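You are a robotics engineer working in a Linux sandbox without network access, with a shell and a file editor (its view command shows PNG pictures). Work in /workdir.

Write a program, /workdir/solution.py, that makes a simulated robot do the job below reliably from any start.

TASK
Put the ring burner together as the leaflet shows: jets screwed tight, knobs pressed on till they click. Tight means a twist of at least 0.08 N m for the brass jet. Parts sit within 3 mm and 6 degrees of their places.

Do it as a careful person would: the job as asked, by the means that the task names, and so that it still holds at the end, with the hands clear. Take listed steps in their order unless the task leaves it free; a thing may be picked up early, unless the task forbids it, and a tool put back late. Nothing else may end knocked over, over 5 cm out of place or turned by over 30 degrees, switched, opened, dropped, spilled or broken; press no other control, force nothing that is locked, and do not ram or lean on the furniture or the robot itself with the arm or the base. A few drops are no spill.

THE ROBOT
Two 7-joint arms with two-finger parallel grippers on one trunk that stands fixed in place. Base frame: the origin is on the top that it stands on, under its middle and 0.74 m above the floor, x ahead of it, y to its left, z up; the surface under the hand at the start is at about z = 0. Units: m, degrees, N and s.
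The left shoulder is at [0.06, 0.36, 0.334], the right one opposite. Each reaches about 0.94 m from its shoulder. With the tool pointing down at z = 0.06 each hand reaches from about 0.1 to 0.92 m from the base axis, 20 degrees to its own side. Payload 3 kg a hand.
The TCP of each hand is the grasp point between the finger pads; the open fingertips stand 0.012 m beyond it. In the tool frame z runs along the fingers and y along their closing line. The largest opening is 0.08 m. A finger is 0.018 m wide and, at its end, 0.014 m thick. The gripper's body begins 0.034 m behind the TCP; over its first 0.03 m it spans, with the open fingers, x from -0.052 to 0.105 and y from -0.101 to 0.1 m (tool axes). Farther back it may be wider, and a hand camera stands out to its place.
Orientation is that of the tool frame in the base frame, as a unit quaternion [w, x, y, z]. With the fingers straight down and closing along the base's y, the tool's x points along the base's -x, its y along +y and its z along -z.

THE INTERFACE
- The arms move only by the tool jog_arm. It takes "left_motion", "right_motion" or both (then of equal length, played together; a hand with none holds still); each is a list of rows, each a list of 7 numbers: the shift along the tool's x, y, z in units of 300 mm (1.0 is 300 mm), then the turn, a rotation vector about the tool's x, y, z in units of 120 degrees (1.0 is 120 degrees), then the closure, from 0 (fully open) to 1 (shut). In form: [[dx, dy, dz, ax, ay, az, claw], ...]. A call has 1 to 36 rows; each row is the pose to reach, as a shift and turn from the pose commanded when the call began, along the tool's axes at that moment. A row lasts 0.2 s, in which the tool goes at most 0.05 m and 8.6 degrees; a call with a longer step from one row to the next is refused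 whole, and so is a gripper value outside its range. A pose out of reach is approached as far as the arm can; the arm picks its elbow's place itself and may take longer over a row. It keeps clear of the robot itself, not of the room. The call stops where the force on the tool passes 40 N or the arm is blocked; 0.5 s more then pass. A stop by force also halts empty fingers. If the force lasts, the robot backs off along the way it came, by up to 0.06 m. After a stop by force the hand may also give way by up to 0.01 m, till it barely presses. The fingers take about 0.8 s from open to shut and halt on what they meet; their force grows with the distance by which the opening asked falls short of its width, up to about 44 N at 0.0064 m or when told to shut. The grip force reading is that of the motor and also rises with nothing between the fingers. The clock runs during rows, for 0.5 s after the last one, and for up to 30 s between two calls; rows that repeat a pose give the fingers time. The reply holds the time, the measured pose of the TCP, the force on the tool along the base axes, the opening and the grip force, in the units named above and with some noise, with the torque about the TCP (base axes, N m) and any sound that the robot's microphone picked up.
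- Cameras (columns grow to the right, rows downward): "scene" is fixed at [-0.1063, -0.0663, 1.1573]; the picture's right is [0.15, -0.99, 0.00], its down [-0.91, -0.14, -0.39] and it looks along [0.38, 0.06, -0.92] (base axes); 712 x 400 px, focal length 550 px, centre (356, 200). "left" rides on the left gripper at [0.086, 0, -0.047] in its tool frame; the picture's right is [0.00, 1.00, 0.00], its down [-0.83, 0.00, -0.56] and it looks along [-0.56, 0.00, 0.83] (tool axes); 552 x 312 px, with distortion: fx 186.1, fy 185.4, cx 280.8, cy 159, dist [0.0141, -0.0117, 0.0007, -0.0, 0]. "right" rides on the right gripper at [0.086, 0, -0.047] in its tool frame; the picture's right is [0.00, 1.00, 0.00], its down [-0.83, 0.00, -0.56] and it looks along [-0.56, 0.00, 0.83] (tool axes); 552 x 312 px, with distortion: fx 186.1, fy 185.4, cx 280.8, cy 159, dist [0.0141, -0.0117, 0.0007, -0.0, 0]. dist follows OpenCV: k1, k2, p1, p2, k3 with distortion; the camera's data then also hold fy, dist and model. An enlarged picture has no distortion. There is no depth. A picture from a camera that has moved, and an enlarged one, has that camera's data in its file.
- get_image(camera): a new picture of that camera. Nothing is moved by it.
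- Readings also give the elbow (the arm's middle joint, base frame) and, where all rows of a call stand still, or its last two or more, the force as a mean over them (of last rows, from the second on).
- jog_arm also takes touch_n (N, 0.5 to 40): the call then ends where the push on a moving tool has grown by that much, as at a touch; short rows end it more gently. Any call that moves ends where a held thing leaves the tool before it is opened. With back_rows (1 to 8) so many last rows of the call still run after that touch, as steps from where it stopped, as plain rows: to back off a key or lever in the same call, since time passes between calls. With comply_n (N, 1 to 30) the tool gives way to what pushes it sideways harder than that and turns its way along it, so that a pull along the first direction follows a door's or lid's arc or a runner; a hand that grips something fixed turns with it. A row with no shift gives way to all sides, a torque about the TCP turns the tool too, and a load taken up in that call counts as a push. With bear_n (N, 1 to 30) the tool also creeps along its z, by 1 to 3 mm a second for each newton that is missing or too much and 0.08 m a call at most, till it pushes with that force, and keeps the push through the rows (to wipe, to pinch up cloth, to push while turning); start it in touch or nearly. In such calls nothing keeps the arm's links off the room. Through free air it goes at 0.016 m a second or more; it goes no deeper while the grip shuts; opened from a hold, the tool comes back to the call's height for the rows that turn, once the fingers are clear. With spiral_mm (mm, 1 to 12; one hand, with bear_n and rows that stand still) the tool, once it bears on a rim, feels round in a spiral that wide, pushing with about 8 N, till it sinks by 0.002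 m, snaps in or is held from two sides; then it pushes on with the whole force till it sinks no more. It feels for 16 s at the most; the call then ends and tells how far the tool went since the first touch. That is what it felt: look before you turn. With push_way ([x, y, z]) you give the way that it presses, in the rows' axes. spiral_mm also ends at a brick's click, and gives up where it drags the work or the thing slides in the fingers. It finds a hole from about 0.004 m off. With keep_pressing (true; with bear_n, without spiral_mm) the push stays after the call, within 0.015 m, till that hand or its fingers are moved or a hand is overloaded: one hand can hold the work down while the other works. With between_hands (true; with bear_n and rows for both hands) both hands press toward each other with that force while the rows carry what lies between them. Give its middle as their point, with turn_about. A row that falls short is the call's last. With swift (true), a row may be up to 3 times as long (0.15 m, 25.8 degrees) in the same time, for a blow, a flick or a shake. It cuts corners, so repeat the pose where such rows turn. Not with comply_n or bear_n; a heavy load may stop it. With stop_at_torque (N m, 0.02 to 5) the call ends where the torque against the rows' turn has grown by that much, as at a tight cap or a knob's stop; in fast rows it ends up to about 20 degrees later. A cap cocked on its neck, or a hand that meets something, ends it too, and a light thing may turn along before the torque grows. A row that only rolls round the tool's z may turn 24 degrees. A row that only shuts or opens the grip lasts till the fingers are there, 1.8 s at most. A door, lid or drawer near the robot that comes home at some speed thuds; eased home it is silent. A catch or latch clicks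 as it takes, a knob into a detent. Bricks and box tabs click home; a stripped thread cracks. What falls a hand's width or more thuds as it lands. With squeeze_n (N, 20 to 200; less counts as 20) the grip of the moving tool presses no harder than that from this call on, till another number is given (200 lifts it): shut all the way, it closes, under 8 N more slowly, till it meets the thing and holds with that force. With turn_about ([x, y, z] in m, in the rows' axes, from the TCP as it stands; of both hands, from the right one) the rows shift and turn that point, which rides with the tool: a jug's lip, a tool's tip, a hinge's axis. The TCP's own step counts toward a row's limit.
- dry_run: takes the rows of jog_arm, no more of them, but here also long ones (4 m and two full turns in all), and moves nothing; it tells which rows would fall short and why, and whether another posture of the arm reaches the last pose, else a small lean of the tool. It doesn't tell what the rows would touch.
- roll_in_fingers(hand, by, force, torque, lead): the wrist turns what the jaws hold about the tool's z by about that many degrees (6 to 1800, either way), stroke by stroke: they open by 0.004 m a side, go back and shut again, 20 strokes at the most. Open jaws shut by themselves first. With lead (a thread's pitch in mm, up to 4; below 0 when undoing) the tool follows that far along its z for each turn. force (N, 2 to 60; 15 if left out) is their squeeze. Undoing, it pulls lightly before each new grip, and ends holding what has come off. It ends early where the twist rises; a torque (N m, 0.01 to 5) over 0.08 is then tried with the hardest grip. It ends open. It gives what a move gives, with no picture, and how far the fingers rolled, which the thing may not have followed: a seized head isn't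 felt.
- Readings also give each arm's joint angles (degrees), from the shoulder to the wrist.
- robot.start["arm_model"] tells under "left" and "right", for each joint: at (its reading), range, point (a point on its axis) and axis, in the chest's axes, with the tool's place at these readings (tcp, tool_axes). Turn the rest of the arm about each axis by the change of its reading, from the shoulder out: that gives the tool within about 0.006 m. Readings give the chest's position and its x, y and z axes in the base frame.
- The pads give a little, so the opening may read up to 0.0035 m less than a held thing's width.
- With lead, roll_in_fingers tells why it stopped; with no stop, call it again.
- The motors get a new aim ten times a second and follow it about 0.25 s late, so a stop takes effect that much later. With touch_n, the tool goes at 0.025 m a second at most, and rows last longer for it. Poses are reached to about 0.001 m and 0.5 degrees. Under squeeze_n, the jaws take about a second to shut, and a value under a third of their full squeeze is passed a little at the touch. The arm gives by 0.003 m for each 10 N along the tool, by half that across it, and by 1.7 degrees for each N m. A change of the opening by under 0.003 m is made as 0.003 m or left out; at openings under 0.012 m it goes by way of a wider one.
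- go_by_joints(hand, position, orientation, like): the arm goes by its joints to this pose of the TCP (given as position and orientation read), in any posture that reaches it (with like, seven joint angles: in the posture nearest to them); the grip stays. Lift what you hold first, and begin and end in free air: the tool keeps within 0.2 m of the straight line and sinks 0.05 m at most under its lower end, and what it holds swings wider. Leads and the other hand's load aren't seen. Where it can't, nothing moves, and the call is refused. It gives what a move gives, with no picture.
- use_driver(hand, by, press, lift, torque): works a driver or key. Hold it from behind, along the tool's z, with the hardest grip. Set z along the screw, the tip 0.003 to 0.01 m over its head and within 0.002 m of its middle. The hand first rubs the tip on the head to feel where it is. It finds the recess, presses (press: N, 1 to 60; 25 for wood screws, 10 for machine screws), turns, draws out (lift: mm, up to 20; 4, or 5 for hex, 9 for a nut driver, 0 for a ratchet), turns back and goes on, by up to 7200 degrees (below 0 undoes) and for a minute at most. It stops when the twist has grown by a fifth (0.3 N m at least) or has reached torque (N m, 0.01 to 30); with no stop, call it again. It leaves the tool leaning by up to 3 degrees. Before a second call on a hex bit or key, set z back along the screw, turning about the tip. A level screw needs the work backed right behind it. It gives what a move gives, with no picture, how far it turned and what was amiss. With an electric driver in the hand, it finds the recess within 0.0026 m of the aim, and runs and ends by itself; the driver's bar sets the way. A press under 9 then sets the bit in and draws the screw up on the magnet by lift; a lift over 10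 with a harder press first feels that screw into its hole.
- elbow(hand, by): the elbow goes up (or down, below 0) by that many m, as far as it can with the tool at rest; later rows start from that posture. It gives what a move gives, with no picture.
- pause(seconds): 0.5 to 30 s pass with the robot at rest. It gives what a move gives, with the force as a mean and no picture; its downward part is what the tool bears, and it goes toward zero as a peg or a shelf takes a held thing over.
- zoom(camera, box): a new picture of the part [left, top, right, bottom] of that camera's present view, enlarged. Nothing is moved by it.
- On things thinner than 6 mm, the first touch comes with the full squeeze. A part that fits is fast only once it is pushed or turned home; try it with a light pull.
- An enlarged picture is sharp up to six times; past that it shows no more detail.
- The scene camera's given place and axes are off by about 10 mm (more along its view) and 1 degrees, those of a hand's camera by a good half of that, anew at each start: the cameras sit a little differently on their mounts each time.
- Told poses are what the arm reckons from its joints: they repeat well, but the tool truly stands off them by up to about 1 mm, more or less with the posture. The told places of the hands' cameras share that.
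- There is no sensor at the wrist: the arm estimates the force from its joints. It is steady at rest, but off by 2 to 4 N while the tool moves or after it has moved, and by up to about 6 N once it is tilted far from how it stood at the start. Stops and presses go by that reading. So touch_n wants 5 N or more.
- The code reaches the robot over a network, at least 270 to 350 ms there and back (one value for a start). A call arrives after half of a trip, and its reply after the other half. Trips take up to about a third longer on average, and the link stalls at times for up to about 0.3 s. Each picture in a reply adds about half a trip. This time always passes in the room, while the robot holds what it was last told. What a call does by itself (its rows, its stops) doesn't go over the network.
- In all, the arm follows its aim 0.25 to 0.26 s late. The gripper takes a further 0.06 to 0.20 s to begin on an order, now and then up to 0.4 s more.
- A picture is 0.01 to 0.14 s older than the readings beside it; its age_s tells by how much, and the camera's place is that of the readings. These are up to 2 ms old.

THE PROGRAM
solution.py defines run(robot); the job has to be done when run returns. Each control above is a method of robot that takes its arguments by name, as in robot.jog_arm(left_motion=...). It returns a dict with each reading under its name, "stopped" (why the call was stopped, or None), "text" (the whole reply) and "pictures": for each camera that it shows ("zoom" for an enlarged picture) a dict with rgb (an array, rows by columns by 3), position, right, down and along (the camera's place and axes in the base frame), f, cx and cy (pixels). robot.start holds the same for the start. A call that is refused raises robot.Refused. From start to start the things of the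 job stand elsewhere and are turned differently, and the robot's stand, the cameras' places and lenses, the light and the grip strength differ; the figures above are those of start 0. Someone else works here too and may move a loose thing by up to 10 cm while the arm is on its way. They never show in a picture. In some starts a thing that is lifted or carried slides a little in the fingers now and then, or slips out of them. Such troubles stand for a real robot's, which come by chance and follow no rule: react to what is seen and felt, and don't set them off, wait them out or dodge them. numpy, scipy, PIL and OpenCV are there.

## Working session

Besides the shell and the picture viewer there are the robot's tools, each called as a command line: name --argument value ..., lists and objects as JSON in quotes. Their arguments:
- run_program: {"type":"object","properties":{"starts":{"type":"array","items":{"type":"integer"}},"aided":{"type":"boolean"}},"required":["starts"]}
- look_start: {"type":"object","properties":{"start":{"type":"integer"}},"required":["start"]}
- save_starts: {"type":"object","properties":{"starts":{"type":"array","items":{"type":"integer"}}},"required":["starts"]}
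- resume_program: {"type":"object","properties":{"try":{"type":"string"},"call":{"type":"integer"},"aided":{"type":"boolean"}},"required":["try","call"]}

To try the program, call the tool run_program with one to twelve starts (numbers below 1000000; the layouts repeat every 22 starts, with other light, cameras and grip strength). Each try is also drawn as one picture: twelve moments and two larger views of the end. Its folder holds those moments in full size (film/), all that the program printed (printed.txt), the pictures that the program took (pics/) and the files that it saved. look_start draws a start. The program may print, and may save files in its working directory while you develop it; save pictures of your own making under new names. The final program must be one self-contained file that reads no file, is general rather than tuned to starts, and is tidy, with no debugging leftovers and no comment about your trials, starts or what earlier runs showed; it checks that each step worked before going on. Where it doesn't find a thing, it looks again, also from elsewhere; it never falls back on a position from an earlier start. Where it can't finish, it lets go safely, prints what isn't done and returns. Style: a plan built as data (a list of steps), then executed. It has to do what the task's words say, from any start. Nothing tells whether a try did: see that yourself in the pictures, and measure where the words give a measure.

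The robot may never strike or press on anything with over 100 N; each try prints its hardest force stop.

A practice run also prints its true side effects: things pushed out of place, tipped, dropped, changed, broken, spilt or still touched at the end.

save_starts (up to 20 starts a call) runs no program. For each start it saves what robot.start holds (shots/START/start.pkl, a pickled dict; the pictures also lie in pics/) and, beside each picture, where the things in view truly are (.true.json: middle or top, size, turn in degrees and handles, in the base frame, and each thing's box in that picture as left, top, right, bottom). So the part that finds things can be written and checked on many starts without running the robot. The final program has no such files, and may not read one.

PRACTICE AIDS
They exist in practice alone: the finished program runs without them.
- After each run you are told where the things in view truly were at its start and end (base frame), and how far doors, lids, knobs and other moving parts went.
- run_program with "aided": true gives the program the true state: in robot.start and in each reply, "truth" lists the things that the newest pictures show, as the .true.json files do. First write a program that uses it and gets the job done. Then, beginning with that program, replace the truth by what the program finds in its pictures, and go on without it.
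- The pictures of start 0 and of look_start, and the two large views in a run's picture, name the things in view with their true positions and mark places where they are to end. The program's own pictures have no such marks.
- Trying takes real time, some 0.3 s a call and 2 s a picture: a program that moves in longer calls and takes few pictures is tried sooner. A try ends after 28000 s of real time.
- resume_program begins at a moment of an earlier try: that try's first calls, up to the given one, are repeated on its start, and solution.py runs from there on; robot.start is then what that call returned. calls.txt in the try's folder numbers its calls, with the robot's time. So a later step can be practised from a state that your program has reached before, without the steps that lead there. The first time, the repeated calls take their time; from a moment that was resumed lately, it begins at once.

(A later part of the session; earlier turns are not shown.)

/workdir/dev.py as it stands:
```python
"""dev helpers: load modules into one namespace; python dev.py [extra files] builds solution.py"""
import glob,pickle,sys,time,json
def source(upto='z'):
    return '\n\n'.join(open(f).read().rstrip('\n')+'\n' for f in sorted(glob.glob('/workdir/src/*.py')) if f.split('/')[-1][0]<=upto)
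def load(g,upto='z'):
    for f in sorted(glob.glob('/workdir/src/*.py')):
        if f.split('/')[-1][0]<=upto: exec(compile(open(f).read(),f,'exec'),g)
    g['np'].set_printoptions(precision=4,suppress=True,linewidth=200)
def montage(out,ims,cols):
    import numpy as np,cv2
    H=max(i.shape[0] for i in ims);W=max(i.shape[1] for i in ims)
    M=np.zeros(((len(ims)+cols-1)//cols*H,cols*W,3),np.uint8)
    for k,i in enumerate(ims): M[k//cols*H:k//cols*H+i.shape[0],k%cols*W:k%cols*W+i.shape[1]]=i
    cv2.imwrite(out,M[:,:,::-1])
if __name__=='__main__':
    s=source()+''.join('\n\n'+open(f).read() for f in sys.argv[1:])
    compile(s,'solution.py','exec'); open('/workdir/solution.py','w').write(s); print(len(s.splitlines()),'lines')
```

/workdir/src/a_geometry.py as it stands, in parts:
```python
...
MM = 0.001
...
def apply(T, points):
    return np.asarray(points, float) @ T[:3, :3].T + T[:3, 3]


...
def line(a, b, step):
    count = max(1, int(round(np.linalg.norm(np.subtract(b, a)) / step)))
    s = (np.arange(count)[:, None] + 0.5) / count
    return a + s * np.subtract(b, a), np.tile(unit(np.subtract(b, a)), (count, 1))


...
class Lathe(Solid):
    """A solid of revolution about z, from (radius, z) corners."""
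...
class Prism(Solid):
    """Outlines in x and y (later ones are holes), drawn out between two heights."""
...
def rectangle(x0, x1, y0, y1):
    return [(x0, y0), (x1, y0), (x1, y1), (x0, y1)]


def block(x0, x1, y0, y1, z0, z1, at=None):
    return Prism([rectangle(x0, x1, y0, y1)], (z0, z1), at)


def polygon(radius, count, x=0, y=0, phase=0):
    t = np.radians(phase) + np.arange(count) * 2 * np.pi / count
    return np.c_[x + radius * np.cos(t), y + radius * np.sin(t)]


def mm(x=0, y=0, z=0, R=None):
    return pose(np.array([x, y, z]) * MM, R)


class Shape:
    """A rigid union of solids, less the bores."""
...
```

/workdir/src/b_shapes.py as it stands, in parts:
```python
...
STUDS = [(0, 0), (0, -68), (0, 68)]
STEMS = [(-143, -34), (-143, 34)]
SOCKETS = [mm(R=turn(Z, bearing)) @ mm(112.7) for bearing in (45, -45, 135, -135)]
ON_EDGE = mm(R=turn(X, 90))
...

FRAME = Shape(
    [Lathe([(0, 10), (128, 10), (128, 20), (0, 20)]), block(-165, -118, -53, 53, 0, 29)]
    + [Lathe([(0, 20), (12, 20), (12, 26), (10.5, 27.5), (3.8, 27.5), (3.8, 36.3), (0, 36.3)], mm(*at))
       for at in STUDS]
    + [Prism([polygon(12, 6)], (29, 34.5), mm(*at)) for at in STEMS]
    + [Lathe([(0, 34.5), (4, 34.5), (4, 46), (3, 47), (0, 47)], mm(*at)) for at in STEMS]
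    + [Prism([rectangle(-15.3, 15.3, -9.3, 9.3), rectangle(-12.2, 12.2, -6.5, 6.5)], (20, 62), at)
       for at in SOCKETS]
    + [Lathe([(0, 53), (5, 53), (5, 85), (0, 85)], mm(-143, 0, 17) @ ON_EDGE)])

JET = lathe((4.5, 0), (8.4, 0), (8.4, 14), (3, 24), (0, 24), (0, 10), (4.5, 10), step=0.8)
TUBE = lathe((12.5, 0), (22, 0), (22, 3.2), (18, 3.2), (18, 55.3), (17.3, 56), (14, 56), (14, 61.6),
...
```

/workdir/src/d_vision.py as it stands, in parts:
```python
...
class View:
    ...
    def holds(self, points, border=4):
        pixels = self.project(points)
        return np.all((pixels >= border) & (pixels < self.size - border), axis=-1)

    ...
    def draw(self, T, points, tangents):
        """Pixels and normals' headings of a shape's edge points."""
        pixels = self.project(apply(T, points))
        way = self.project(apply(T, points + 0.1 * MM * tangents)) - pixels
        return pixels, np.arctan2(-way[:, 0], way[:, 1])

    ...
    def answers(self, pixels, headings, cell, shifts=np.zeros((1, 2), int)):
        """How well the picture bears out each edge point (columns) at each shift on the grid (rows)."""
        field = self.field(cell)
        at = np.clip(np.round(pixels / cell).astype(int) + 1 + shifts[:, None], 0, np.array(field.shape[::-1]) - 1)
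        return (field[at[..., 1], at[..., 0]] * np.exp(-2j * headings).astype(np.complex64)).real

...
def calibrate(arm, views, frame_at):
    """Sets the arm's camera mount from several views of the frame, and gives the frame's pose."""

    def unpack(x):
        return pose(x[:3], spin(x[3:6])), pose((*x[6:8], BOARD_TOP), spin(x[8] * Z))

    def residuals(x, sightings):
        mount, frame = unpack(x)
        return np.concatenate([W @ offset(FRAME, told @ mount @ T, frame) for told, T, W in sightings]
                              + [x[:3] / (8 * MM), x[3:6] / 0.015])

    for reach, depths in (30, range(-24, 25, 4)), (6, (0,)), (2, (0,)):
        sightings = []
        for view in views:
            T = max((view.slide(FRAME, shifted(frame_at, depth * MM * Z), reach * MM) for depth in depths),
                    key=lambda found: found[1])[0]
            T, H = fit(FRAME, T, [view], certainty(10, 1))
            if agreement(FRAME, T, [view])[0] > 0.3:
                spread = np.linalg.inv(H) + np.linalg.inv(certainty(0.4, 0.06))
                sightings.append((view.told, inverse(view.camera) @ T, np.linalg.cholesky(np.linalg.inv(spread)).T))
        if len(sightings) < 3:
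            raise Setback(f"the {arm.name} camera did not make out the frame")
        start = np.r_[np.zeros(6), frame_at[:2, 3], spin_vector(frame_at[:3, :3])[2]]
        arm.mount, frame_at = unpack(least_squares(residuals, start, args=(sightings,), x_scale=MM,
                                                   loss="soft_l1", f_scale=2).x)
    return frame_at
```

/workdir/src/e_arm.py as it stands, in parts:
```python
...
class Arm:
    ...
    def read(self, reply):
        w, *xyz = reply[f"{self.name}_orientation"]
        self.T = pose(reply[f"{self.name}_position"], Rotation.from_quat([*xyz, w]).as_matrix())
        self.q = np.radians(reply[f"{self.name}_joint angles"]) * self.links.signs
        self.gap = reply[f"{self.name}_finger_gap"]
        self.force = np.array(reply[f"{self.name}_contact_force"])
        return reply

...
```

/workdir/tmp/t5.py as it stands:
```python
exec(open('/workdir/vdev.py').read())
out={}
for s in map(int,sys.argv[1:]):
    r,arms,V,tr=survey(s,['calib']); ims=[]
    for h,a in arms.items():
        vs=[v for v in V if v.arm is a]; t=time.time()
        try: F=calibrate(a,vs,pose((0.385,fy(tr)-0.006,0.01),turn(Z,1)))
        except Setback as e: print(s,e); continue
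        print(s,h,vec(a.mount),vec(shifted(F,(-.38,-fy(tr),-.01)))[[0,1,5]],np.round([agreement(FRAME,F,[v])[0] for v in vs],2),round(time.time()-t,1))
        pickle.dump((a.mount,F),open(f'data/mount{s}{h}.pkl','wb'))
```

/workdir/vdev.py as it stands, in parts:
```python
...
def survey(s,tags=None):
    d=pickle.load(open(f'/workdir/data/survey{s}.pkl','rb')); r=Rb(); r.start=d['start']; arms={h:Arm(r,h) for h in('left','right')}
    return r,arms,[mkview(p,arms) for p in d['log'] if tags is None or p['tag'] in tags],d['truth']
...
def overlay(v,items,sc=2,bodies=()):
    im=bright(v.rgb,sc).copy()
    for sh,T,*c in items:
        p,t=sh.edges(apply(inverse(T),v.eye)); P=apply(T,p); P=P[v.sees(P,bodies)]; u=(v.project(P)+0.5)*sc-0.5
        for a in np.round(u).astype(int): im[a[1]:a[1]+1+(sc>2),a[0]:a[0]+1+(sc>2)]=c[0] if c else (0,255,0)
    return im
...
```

View /workdir/tmp/a.png

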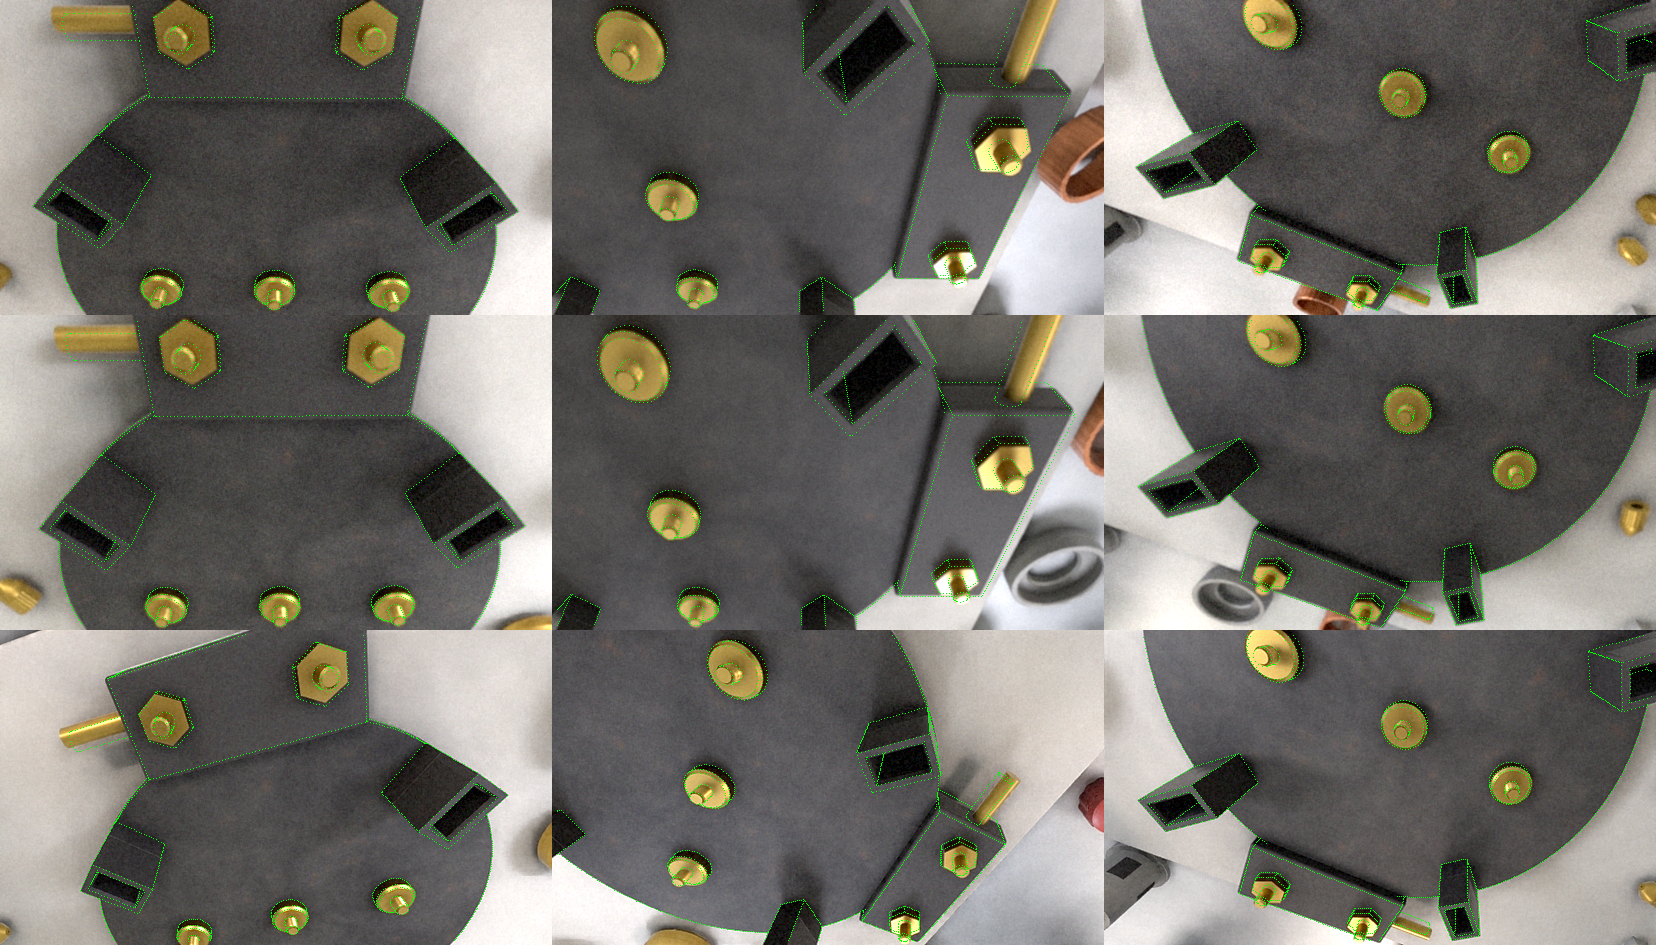

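```bash
cd /workdir && sed -i 's/T, H = fit(FRAME, T, \[view\], certainty(10, 1))/T, H = fit(FRAME, T, [view], certainty(10, (1, 1, 3)), reaches=(6, 4, 2.5, 1.5, 0.9, 0.5))/' src/d_vision.py && (python tmp/t5.py 2 18 21 5 > tmp/o1 & timeout 550 python tmp/t6.py > tmp/o2; wait); cat tmp/o1 tmp/o2
```

```text
2 left [ 1.64 -0.95  0.29 -0.16 -0.25 -0.65] [-0.12  1.23  0.26] [0.39 0.33 0.31 0.41 0.37] 3.2
2 right [-2.79 -5.96 -9.99  0.24  0.   -0.2 ] [-0.29 -0.53 -0.02] [0.46 0.4  0.36 0.35 0.4 ] 2.3
18 left [-3.26 -2.32  0.77 -0.18  0.14  0.2 ] [ 1.46 -0.04  0.1 ] [0.38 0.33 0.3  0.39 0.37] 2.9
18 right [-6.13  4.81 -8.6  -0.01  0.27  0.27] [ 0.81  0.09 -0.08] [0.35 0.44 0.45 0.34 0.41] 2.7
21 left [-0.3  -1.11  0.37  0.09 -0.25  0.15] [-0.21  1.26  0.04] [0.47 0.45 0.41 0.46 0.44] 2.8
21 right [ 5.02  1.81 -1.89 -0.85  0.04 -0.73] [-0.22 -0.49  0.3 ] [0.46 0.4  0.41 0.46 0.35] 3.0
5 left [ -3.89  -2.78 -18.55  -0.29  -0.31  -0.16] [1.01 0.77 0.27] [0.47 0.43 0.38 0.46 0.46] 3.0
5 right [-0.87  5.26 -9.45  0.37 -0.49 -0.04] [-0.17  1.01  0.11] [0.47 0.45 0.43 0.43 0.43] 3.0
2 rms 0.732 w 44262 R=127.49 p0=14.41 p1=18.71 bx0=-164.17 bx1=-115.85 by=54.21 bz=26.92 br=11.82 b1=25.27 br2=10.47 pr=3.55 pz=35.45 sx=-143.08 sy=33.91 nr=11.13 nz=35.28 sr=3.9 sz=46.69 kr=111.95 ka=15.3 kb=9.32 ia=11.57 ib=6.12 kz=60.92 qx=-143.58 qz=19.63 qr=4.43 qy=87.45
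1.5 rms 0.408 w 51498 R=127.41 p0=13.88 p1=18.87 bx0=-164.04 bx1=-115.46 by=54.29 bz=27.07 br=11.83 b1=25.28 br2=10.48 pr=3.59 pz=35.51 sx=-142.9 sy=33.99 nr=11.12 nz=35.23 sr=3.88 sz=47.3 kr=111.85 ka=15.26 kb=9.31 ia=11.71 ib=6.28 kz=61.19 qx=-143.53 qz=19.54 qr=4.35 qy=87.03
1.2 rms 0.327 w 50721 R=127.4 p0=13.78 p1=18.87 bx0=-164.03 bx1=-115.45 by=54.29 bz=27.09 br=11.84 b1=25.3 br2=10.48 pr=3.67 pz=35.39 sx=-142.91 sy=33.98 nr=11.13 nz=35.3 sr=3.9 sz=47.29 kr=111.85 ka=15.26 kb=9.3 ia=11.9 ib=6.3 kz=61.25 qx=-143.54 qz=19.47 qr=4.3 qy=87.02
1 rms 0.297 w 49346 R=127.38 p0=13.62 p1=18.88 bx0=-164.03 bx1=-115.45 by=54.3 bz=27.1 br=11.85 b1=25.32 br2=10.49 pr=3.72 pz=35.37 sx=-142.92 sy=33.99 nr=11.13 nz=35.29 sr=3.91 sz=47.29 kr=111.87 ka=15.26 kb=9.3 ia=12.04 ib=6.31 kz=61.25 qx=-143.53 qz=19.45 qr=4.26 qy=87.06
0.8 rms 0.273 w 48112 R=127.37 p0=13.48 p1=18.91 bx0=-164.06 bx1=-115.45 by=54.3 bz=27.1 br=11.85 b1=25.34 br2=10.48 pr=3.74 pz=35.39 sx=-142.93 sy=33.99 nr=11.13 nz=35.29 sr=3.91 sz=47.29 kr=111.89 ka=15.27 kb=9.29 ia=12.16 ib=6.33 kz=61.26 qx=-143.53 qz=19.48 qr=4.23 qy=87.11
0.6 rms 0.264 w 47661 R=127.36 p0=13.37 p1=18.91 bx0=-164.08 bx1=-115.45 by=54.31 bz=27.09 br=11.86 b1=25.35 br2=10.48 pr=3.74 pz=35.41 sx=-142.94 sy=33.99 nr=11.13 nz=35.29 sr=3.91 sz=47.29 kr=111.9 ka=15.27 kb=9.29 ia=12.27 ib=6.34 kz=61.27 qx=-143.54 qz=19.5 qr=4.22 qy=87.13
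0.6 rms 0.263 w 47767 R=127.36 p0=13.28 p1=18.92 bx0=-164.09 bx1=-115.46 by=54.31 bz=27.08 br=11.86 b1=25.36 br2=10.49 pr=3.74 pz=35.42 sx=-142.94 sy=34.0 nr=11.13 nz=35.29 sr=3.91 sz=47.29 kr=111.91 ka=15.27 kb=9.29 ia=12.35 ib=6.35 kz=61.28 qx=-143.54 qz=19.51 qr=4.22 qy=87.14
0.6 rms 0.262 w 47803 R=127.35 p0=13.24 p1=18.92 bx0=-164.1 bx1=-115.46 by=54.32 bz=27.08 br=11.86 b1=25.36 br2=10.49 pr=3.74 pz=35.42 sx=-142.95 sy=34.0 nr=11.13 nz=35.28 sr=3.91 sz=47.29 kr=111.91 ka=15.27 kb=9.29 ia=12.39 ib=6.35 kz=61.28 qx=-143.54 qz=19.51 qr=4.22 qy=87.14
```

```bash
cd /workdir
python - <<'E'
import pickle,json
d=pickle.load(open('data/survey0.pkl','rb'))
for t in d['truth']: print({k:v for k,v in t.items() if k not in('box',)})
E
ls runs | tail -5; ls runs/011_start0 2>/dev/null | head; cat runs/011_start0/printed.txt 2>/dev/null | head -60
```

```text
{'name': 'burner frame', 'centre': [0.362, -0.035, 0.041], 'size': [0.256, 0.293, 0.062], 'yaw': -90.0, 'tilt': 0, 'foot_top_z': [0.01, 0.072]}
{'name': 'mixing tube', 'centre': [0.205, 0.257, 0.027], 'size': [0.044, 0.042, 0.063], 'yaw': -107.0, 'tilt': 90, 'foot_top_z': [0.0, 0.055]}
{'name': 'copper air collar', 'centre': [0.201, 0.4, 0.016], 'size': [0.044, 0.044, 0.018], 'yaw': 0.0, 'tilt': 22, 'foot_top_z': [-0.003, 0.036]}
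{'name': 'mixing tube', 'centre': [0.143, 0.118, 0.032], 'size': [0.044, 0.042, 0.063], 'yaw': 144.0, 'tilt': 0, 'foot_top_z': [0.0, 0.063]}
{'name': 'copper air collar', 'centre': [0.266, 0.278, 0.019], 'size': [0.044, 0.044, 0.018], 'yaw': -71.0, 'tilt': 0, 'foot_top_z': [0.01, 0.028]}
{'name': 'mixing tube', 'centre': [0.142, -0.047, 0.032], 'size': [0.044, 0.042, 0.063], 'yaw': -132.0, 'tilt': 0, 'foot_top_z': [0.0, 0.063]}
{'name': 'copper air collar', 'centre': [0.293, 0.411, 0.017], 'size': [0.044, 0.044, 0.018], 'yaw': 157.0, 'tilt': 25, 'foot_top_z': [-0.003, 0.038]}
{'name': 'burner ring', 'centre': [0.504, 0.364, 0.019], 'size': [0.18, 0.18, 0.018], 'yaw': -53.0, 'tilt': 0, 'foot_top_z': [0.01, 0.028]}
{'name': 'centre burner cup', 'centre': [0.205, 0.2, 0.019], 'size': [0.056, 0.055, 0.018], 'yaw': 161.0, 'tilt': 0, 'foot_top_z': [0.01, 0.028]}
{'name': 'brass flame ring', 'centre': [0.521, -0.396, 0.018], 'size': [0.18, 0.18, 0.016], 'yaw': -88.0, 'tilt': 0, 'foot_top_z': [0.01, 0.026]}
{'name': 'brass flame cap', 'centre': [0.396, 0.175, 0.019], 'size': [0.056, 0.056, 0.018], 'yaw': 54.0, 'tilt': 0, 'foot_top_z': [0.01, 0.028]}
{'name': 'pan support', 'centre': [0.27, -0.3, 0.056], 'size': [0.063, 0.01, 0.092], 'yaw': 0.0, 'tilt': 0, 'foot_top_z': [0.01, 0.102]}
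{'name': 'pan support', 'centre': [0.27, -0.348, 0.056], 'size': [0.063, 0.01, 0.092], 'yaw': 0.0, 'tilt': 0, 'foot_top_z': [0.01, 0.102]}
{'name': 'pan support', 'centre': [0.27, -0.396, 0.056], 'size': [0.063, 0.01, 0.092], 'yaw': 0.0, 'tilt': 0, 'foot_top_z': [0.01, 0.102]}
{'name': 'pan support', 'centre': [0.27, -0.444, 0.056], 'size': [0.063, 0.01, 0.092], 'yaw': 0.0, 'tilt': 0, 'foot_top_z': [0.01, 0.102]}
{'name': 'brass jet', 'centre': [0.39, -0.22, 0.022], 'size': [0.017, 0.017, 0.024], 'yaw': -90.0, 'tilt': 0, 'foot_top_z': [0.01, 0.034]}
013_start16
013_start17
013_start18
013_start20
013_start21
calls.txt
film
film.png
log.pkl
pics
printed.txt
solution.py
left 0.48 [ 47. -28.   0. 151. -20.  80. -36.] [0.3097 0.5311 0.2963] [ 0.   -0.5  -0.87] 4.1
left 0.24 [-47. -28.  -0. 151.  20.  80.  35.] [0.3099 0.1888 0.2961] [ 0.    0.5  -0.87] 9.3
left 0.0 [-61.   7.  -3. 113.  13.  88.  22.] [ 0.3103 -0.0513  0.2961] [ 0.    0.5  -0.86] 13.6
left (-170, 0, 190) [-59.   6.  -2. 142.   0.  32. -46.] [ 0.2929 -0.0575  0.1533] [-0. -0. -1.] 18.7
left (-60, -130, 190) [-64.   9.  -0. 138.   0.  33. 175.] [ 0.2772 -0.0909  0.153 ] [ 0.01 -0.   -1.  ] 25.2
left (-60, 130, 190) [-54.  -3.   1. 154. -20.  16.  40.] [0.3445 0.0032 0.1761] [ 0.07 -0.25 -0.97] 30.0
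left (60, 0, 210) [-53.  11.  -3. 130.   1.  38.  94.] [ 0.3656 -0.0781  0.1729] [ 0.   -0.01 -1.  ] 33.5
left (-60, 0, 230) [-67.  20.   0. 117.  20.  68.  27.] [ 0.3075 -0.0835  0.1565] [ 0.13  0.48 -0.87] 37.4
right -0.64 [-64.  -5.   4. 128.  15.  84.  25.] [ 0.31   -0.6907  0.2966] [ 0.    0.5  -0.87] 44.1
right -0.42 [-38. -37.  -1. 158.  22.  79.  43.] [ 0.3101 -0.4708  0.2962] [ 0.    0.5  -0.87] 48.1
right -0.2 [ 50. -22.   1. 146. -19.  81. -32.] [ 0.31   -0.1486  0.2966] [ 0.   -0.5  -0.87] 52.9
right (-170, 0, 190) [ 53.  -2.   4. 153.  -1.  30.  42.] [ 0.2936 -0.0128  0.1529] [ 0.01 -0.   -1.  ] 58.2
right (-60, -130, 190) [ 39.  -4.  -0. 154.  -0.  29.  -6.] [ 0.3805 -0.104   0.1529] [ 0. -0. -1.] 62.3
right (-60, 130, 190) [ 49.  10.   2. 136.  -1.  34.  97.] [0.381  0.0338 0.1531] [ 0.01  0.   -1.  ] 67.1
right (60, 0, 210) [ 38.   3.  13. 142.  -1.  35. -99.] [0.3647 0.0075 0.1731] [ 0. -0. -1.] 73.2
right (-60, 0, 230) [ 62.  12.   2. 130. -22.  64. -27.] [0.3065 0.0141 0.1568] [ 0.13 -0.49 -0.86] 77.3
real 78.63540649414062 1798491532.9868999
```

```bash
cd /workdir && python - <<'E'
s=open('src/b_shapes.py').read()
i=s.index('FRAME = Shape(');j=s.index('JET = ')
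s=s[:i]+'''FRAME = Shape(
    [Lathe([(0, 14), (127.4, 14), (127.4, 19.7), (0, 19.7)]), block(-164.1, -115.5, -54.3, 54.3, 0, 27.9)]
    + [Lathe([(0, 19.7), (11.9, 19.7), (11.9, 26.2), (10.5, 28), (3.8, 28), (3.8, 36.2), (0, 36.2)], mm(*at))
       for at in STUDS]
    + [Prism([polygon(11.1, 6)], (27.9, 36), mm(*at)) for at in STEMS]
    + [Lathe([(0, 36), (3.9, 36), (3.9, 47), (2.9, 48), (0, 48)], mm(*at)) for at in STEMS]
    + [Prism([rectangle(-15.3, 15.3, -9.3, 9.3), rectangle(-12.4, 12.4, -6.4, 6.4)], (19.7, 62), at)
       for at in SOCKETS]
    + [Lathe([(0, 54.3), (4.2, 54.3), (4.2, 87), (0, 87)], mm(-143.5, 0, 20.3) @ ON_EDGE)])

'''+s[j:]
s=s.replace('mm(112.7)','mm(112)')
open('src/b_shapes.py','w').write(s)
s=open('vdev.py').read()
s+='''
def calibrated(s,tags=None):
    r,arms,V,tr=survey(s,tags); Fs={}
    for h,a in arms.items(): a.mount,Fs[h]=pickle.load(open(f'/workdir/data/mount{s}{h}.pkl','rb'))
    return r,arms,V,tr,Fs
'''
open('vdev.py','w').write(s)
E
(python tmp/t5.py 0 1 2 3 4 5 6 7 8 9 10 > tmp/o1 &  python tmp/t5.py 11 12 13 14 15 16 17 18 19 20 21 > tmp/o2; wait); cat tmp/o1 tmp/o2 | cut -c1-130 | awk 'NR%3==0'; grep -c 'did not' tmp/o1 tmp/o2
cat > tmp/t8.py <<'E'
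exec(open('/workdir/vdev.py').read())
r,arms,V,tr,Fs=calibrated(int(sys.argv[1]),['survey'])
BOARD=Shape([block(-195,155,-435,435,-10,0)],step=6)
dev.montage('tmp/a.png',[overlay(v,[(BOARD,Fs[v.arm.name])],1) for v in V[4:20]],4)
E
python tmp/t8.py 5
```

```text
1 left [ 4.22  1.02  4.    0.24  0.12 -0.75] [-1.04  0.17  0.16] [0.59 0.64 0.58 0.64 0.61] 2.8
2 right [-2.46 -6.07 -9.04  0.17 -0.05 -0.21] [-0.58 -0.52  0.  ] [0.54 0.57 0.54 0.53 0.52] 2.1
4 left [ 2.49 -1.04 -7.05 -0.07  0.32 -0.06] [1.   0.46 0.16] [0.58 0.58 0.54 0.56 0.55] 2.8
5 right [-0.6   5.42 -8.35  0.42 -0.51 -0.12] [-0.44  1.08  0.21] [0.54 0.65 0.58 0.58 0.57] 2.7
7 left [ -0.49   1.21 -12.88  -0.25  -0.39   0.07] [0.64 0.94 0.12] [0.61 0.68 0.64 0.64 0.65] 2.6
8 right [ 2.08  0.26 -2.57  0.52  0.12  0.12] [-0.98 -0.27  0.12] [0.57 0.63 0.58 0.61 0.58] 2.3
10 left [-5.59  2.56 -7.6   0.37  0.57  0.03] [0.2  1.36 0.2 ] [0.59 0.6  0.5  0.62 0.53] 3.0
11 right [-1.52 -1.93  5.64  0.04  0.32 -0.08] [-0.37  0.52  0.08] [0.61 0.65 0.57 0.59 0.57] 2.6
13 left [ 2.24 -1.45 -1.56 -0.    0.11 -0.14] [0.27 0.82 0.18] [0.58 0.62 0.57 0.61 0.56] 2.8
14 right [  0.8   -6.25 -12.35   0.06  -0.05  -0.46] [-0.99  0.22 -0.01] [0.56 0.59 0.52 0.49 0.5 ] 2.2
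16 left [-1.32 -0.34 -1.44 -0.22  0.2  -0.38] [ 0.49 -0.18  0.02] [0.64 0.69 0.68 0.66 0.63] 2.9
17 right [-3.06  0.36 -1.11 -0.1  -0.44 -0.4 ] [1.19 0.05 0.02] [0.64 0.63 0.6  0.65 0.62] 3.0
19 left [3.28 4.93 2.27 0.02 0.09 0.39] [-0.62  0.74  0.  ] [0.53 0.58 0.56 0.57 0.53] 3.2
20 right [ 4.08  1.64 -6.45 -0.   -0.01 -0.48] [0.7  0.41 0.07] [0.57 0.52 0.53 0.59 0.52] 3.2
tmp/o1:0
tmp/o2:0
```

View /workdir/tmp/a.png

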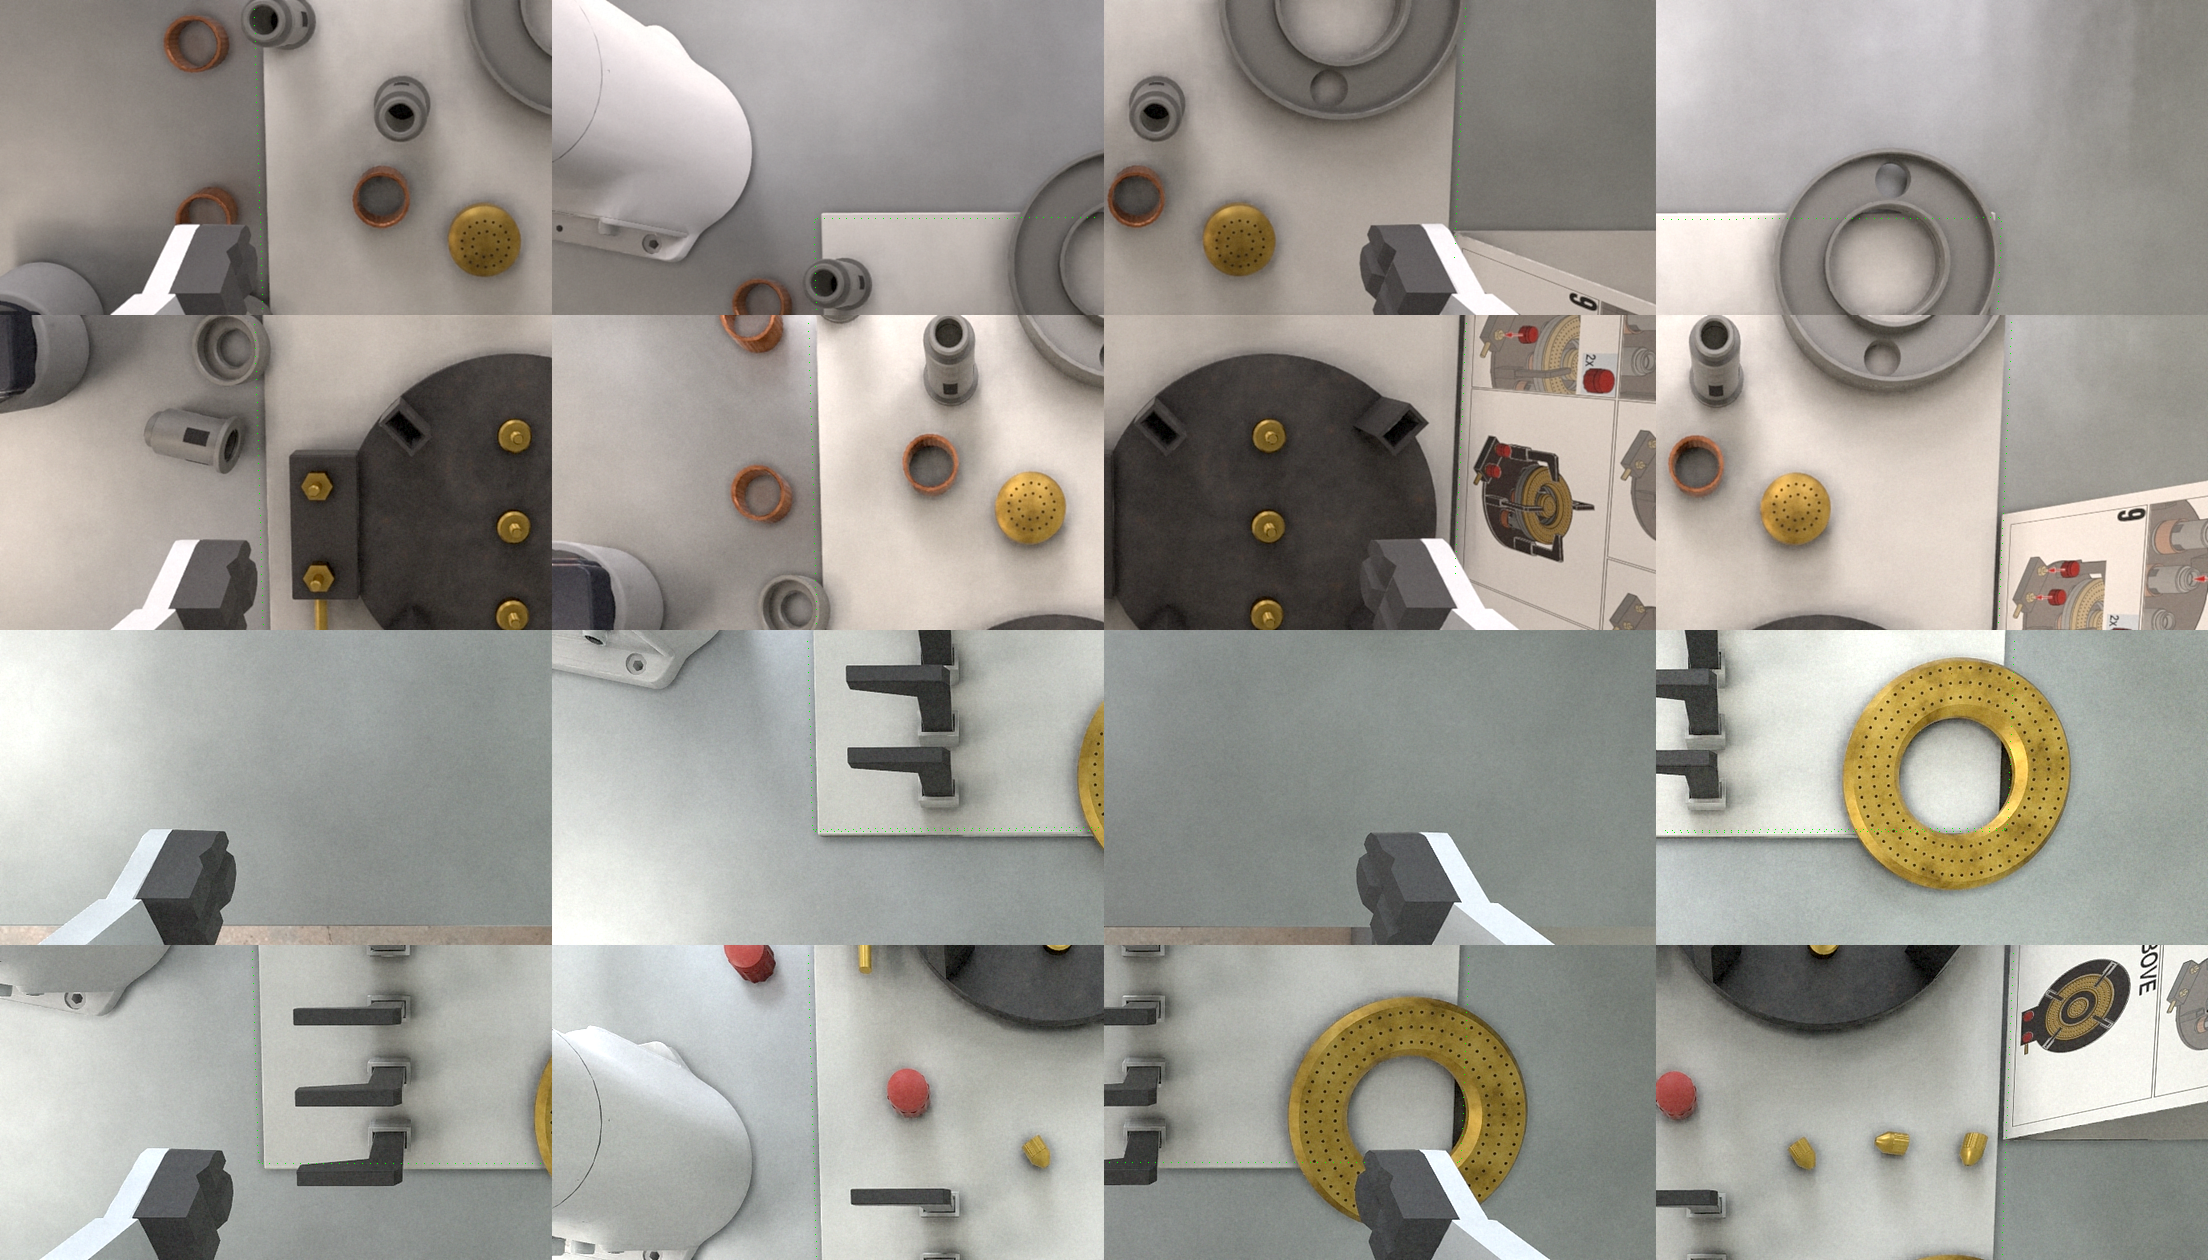

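```bash
cd /workdir && cat > tmp/t9.py <<'E'
exec(open('/workdir/vdev.py').read())
def make(x0=-190,x1=150,y0=-437,y1=437): return Shape([block(x0,x1,y0,y1,-10,0)],step=6)
for s in (0,5,9,13,19):
    r,arms,V,tr,Fs=calibrated(s,['survey'])
    out=[]
    for k,rng in dict(x0=range(-200,-180),x1=range(140,165),y0=range(-450,-425),y1=range(425,450)).items():
        sc=[]
        for val in rng:
            d=dict(x0=-190,x1=150,y0=-437,y1=437); d[k]=val
            a,b=((val,-430,0),(val,430,0)) if k[0]=='x' else ((-180,val,0),(140,val,0))
            P,Tn=line(np.array(a)*MM,np.array(b)*MM,4*MM); tot=0
            for v in V:
                F=Fs[v.arm.name]; m=v.holds(apply(F,P))
                if m.any(): tot+=v.answers(*v.draw(F,P[m],Tn[m]),1).sum()
            sc.append(tot)
        out.append((k,rng[int(np.argmax(sc))],round(max(sc))))
    print(s,out)
E
python tmp/t9.py
```

```text
0 [('x0', -189, 331), ('x1', 150, 258), ('y0', -440, 169), ('y1', 441, 104)]
5 [('x0', -189, 269), ('x1', 149, 208), ('y0', -440, 98), ('y1', 437, 103)]
9 [('x0', -189, 296), ('x1', 150, 236), ('y0', -440, 178), ('y1', 439, 126)]
13 [('x0', -190, 300), ('x1', 149, 182), ('y0', -440, 164), ('y1', 440, 193)]
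19 [('x0', -190, 226), ('x1', 148, 163), ('y0', -439, 108), ('y1', 437, 82)]
```

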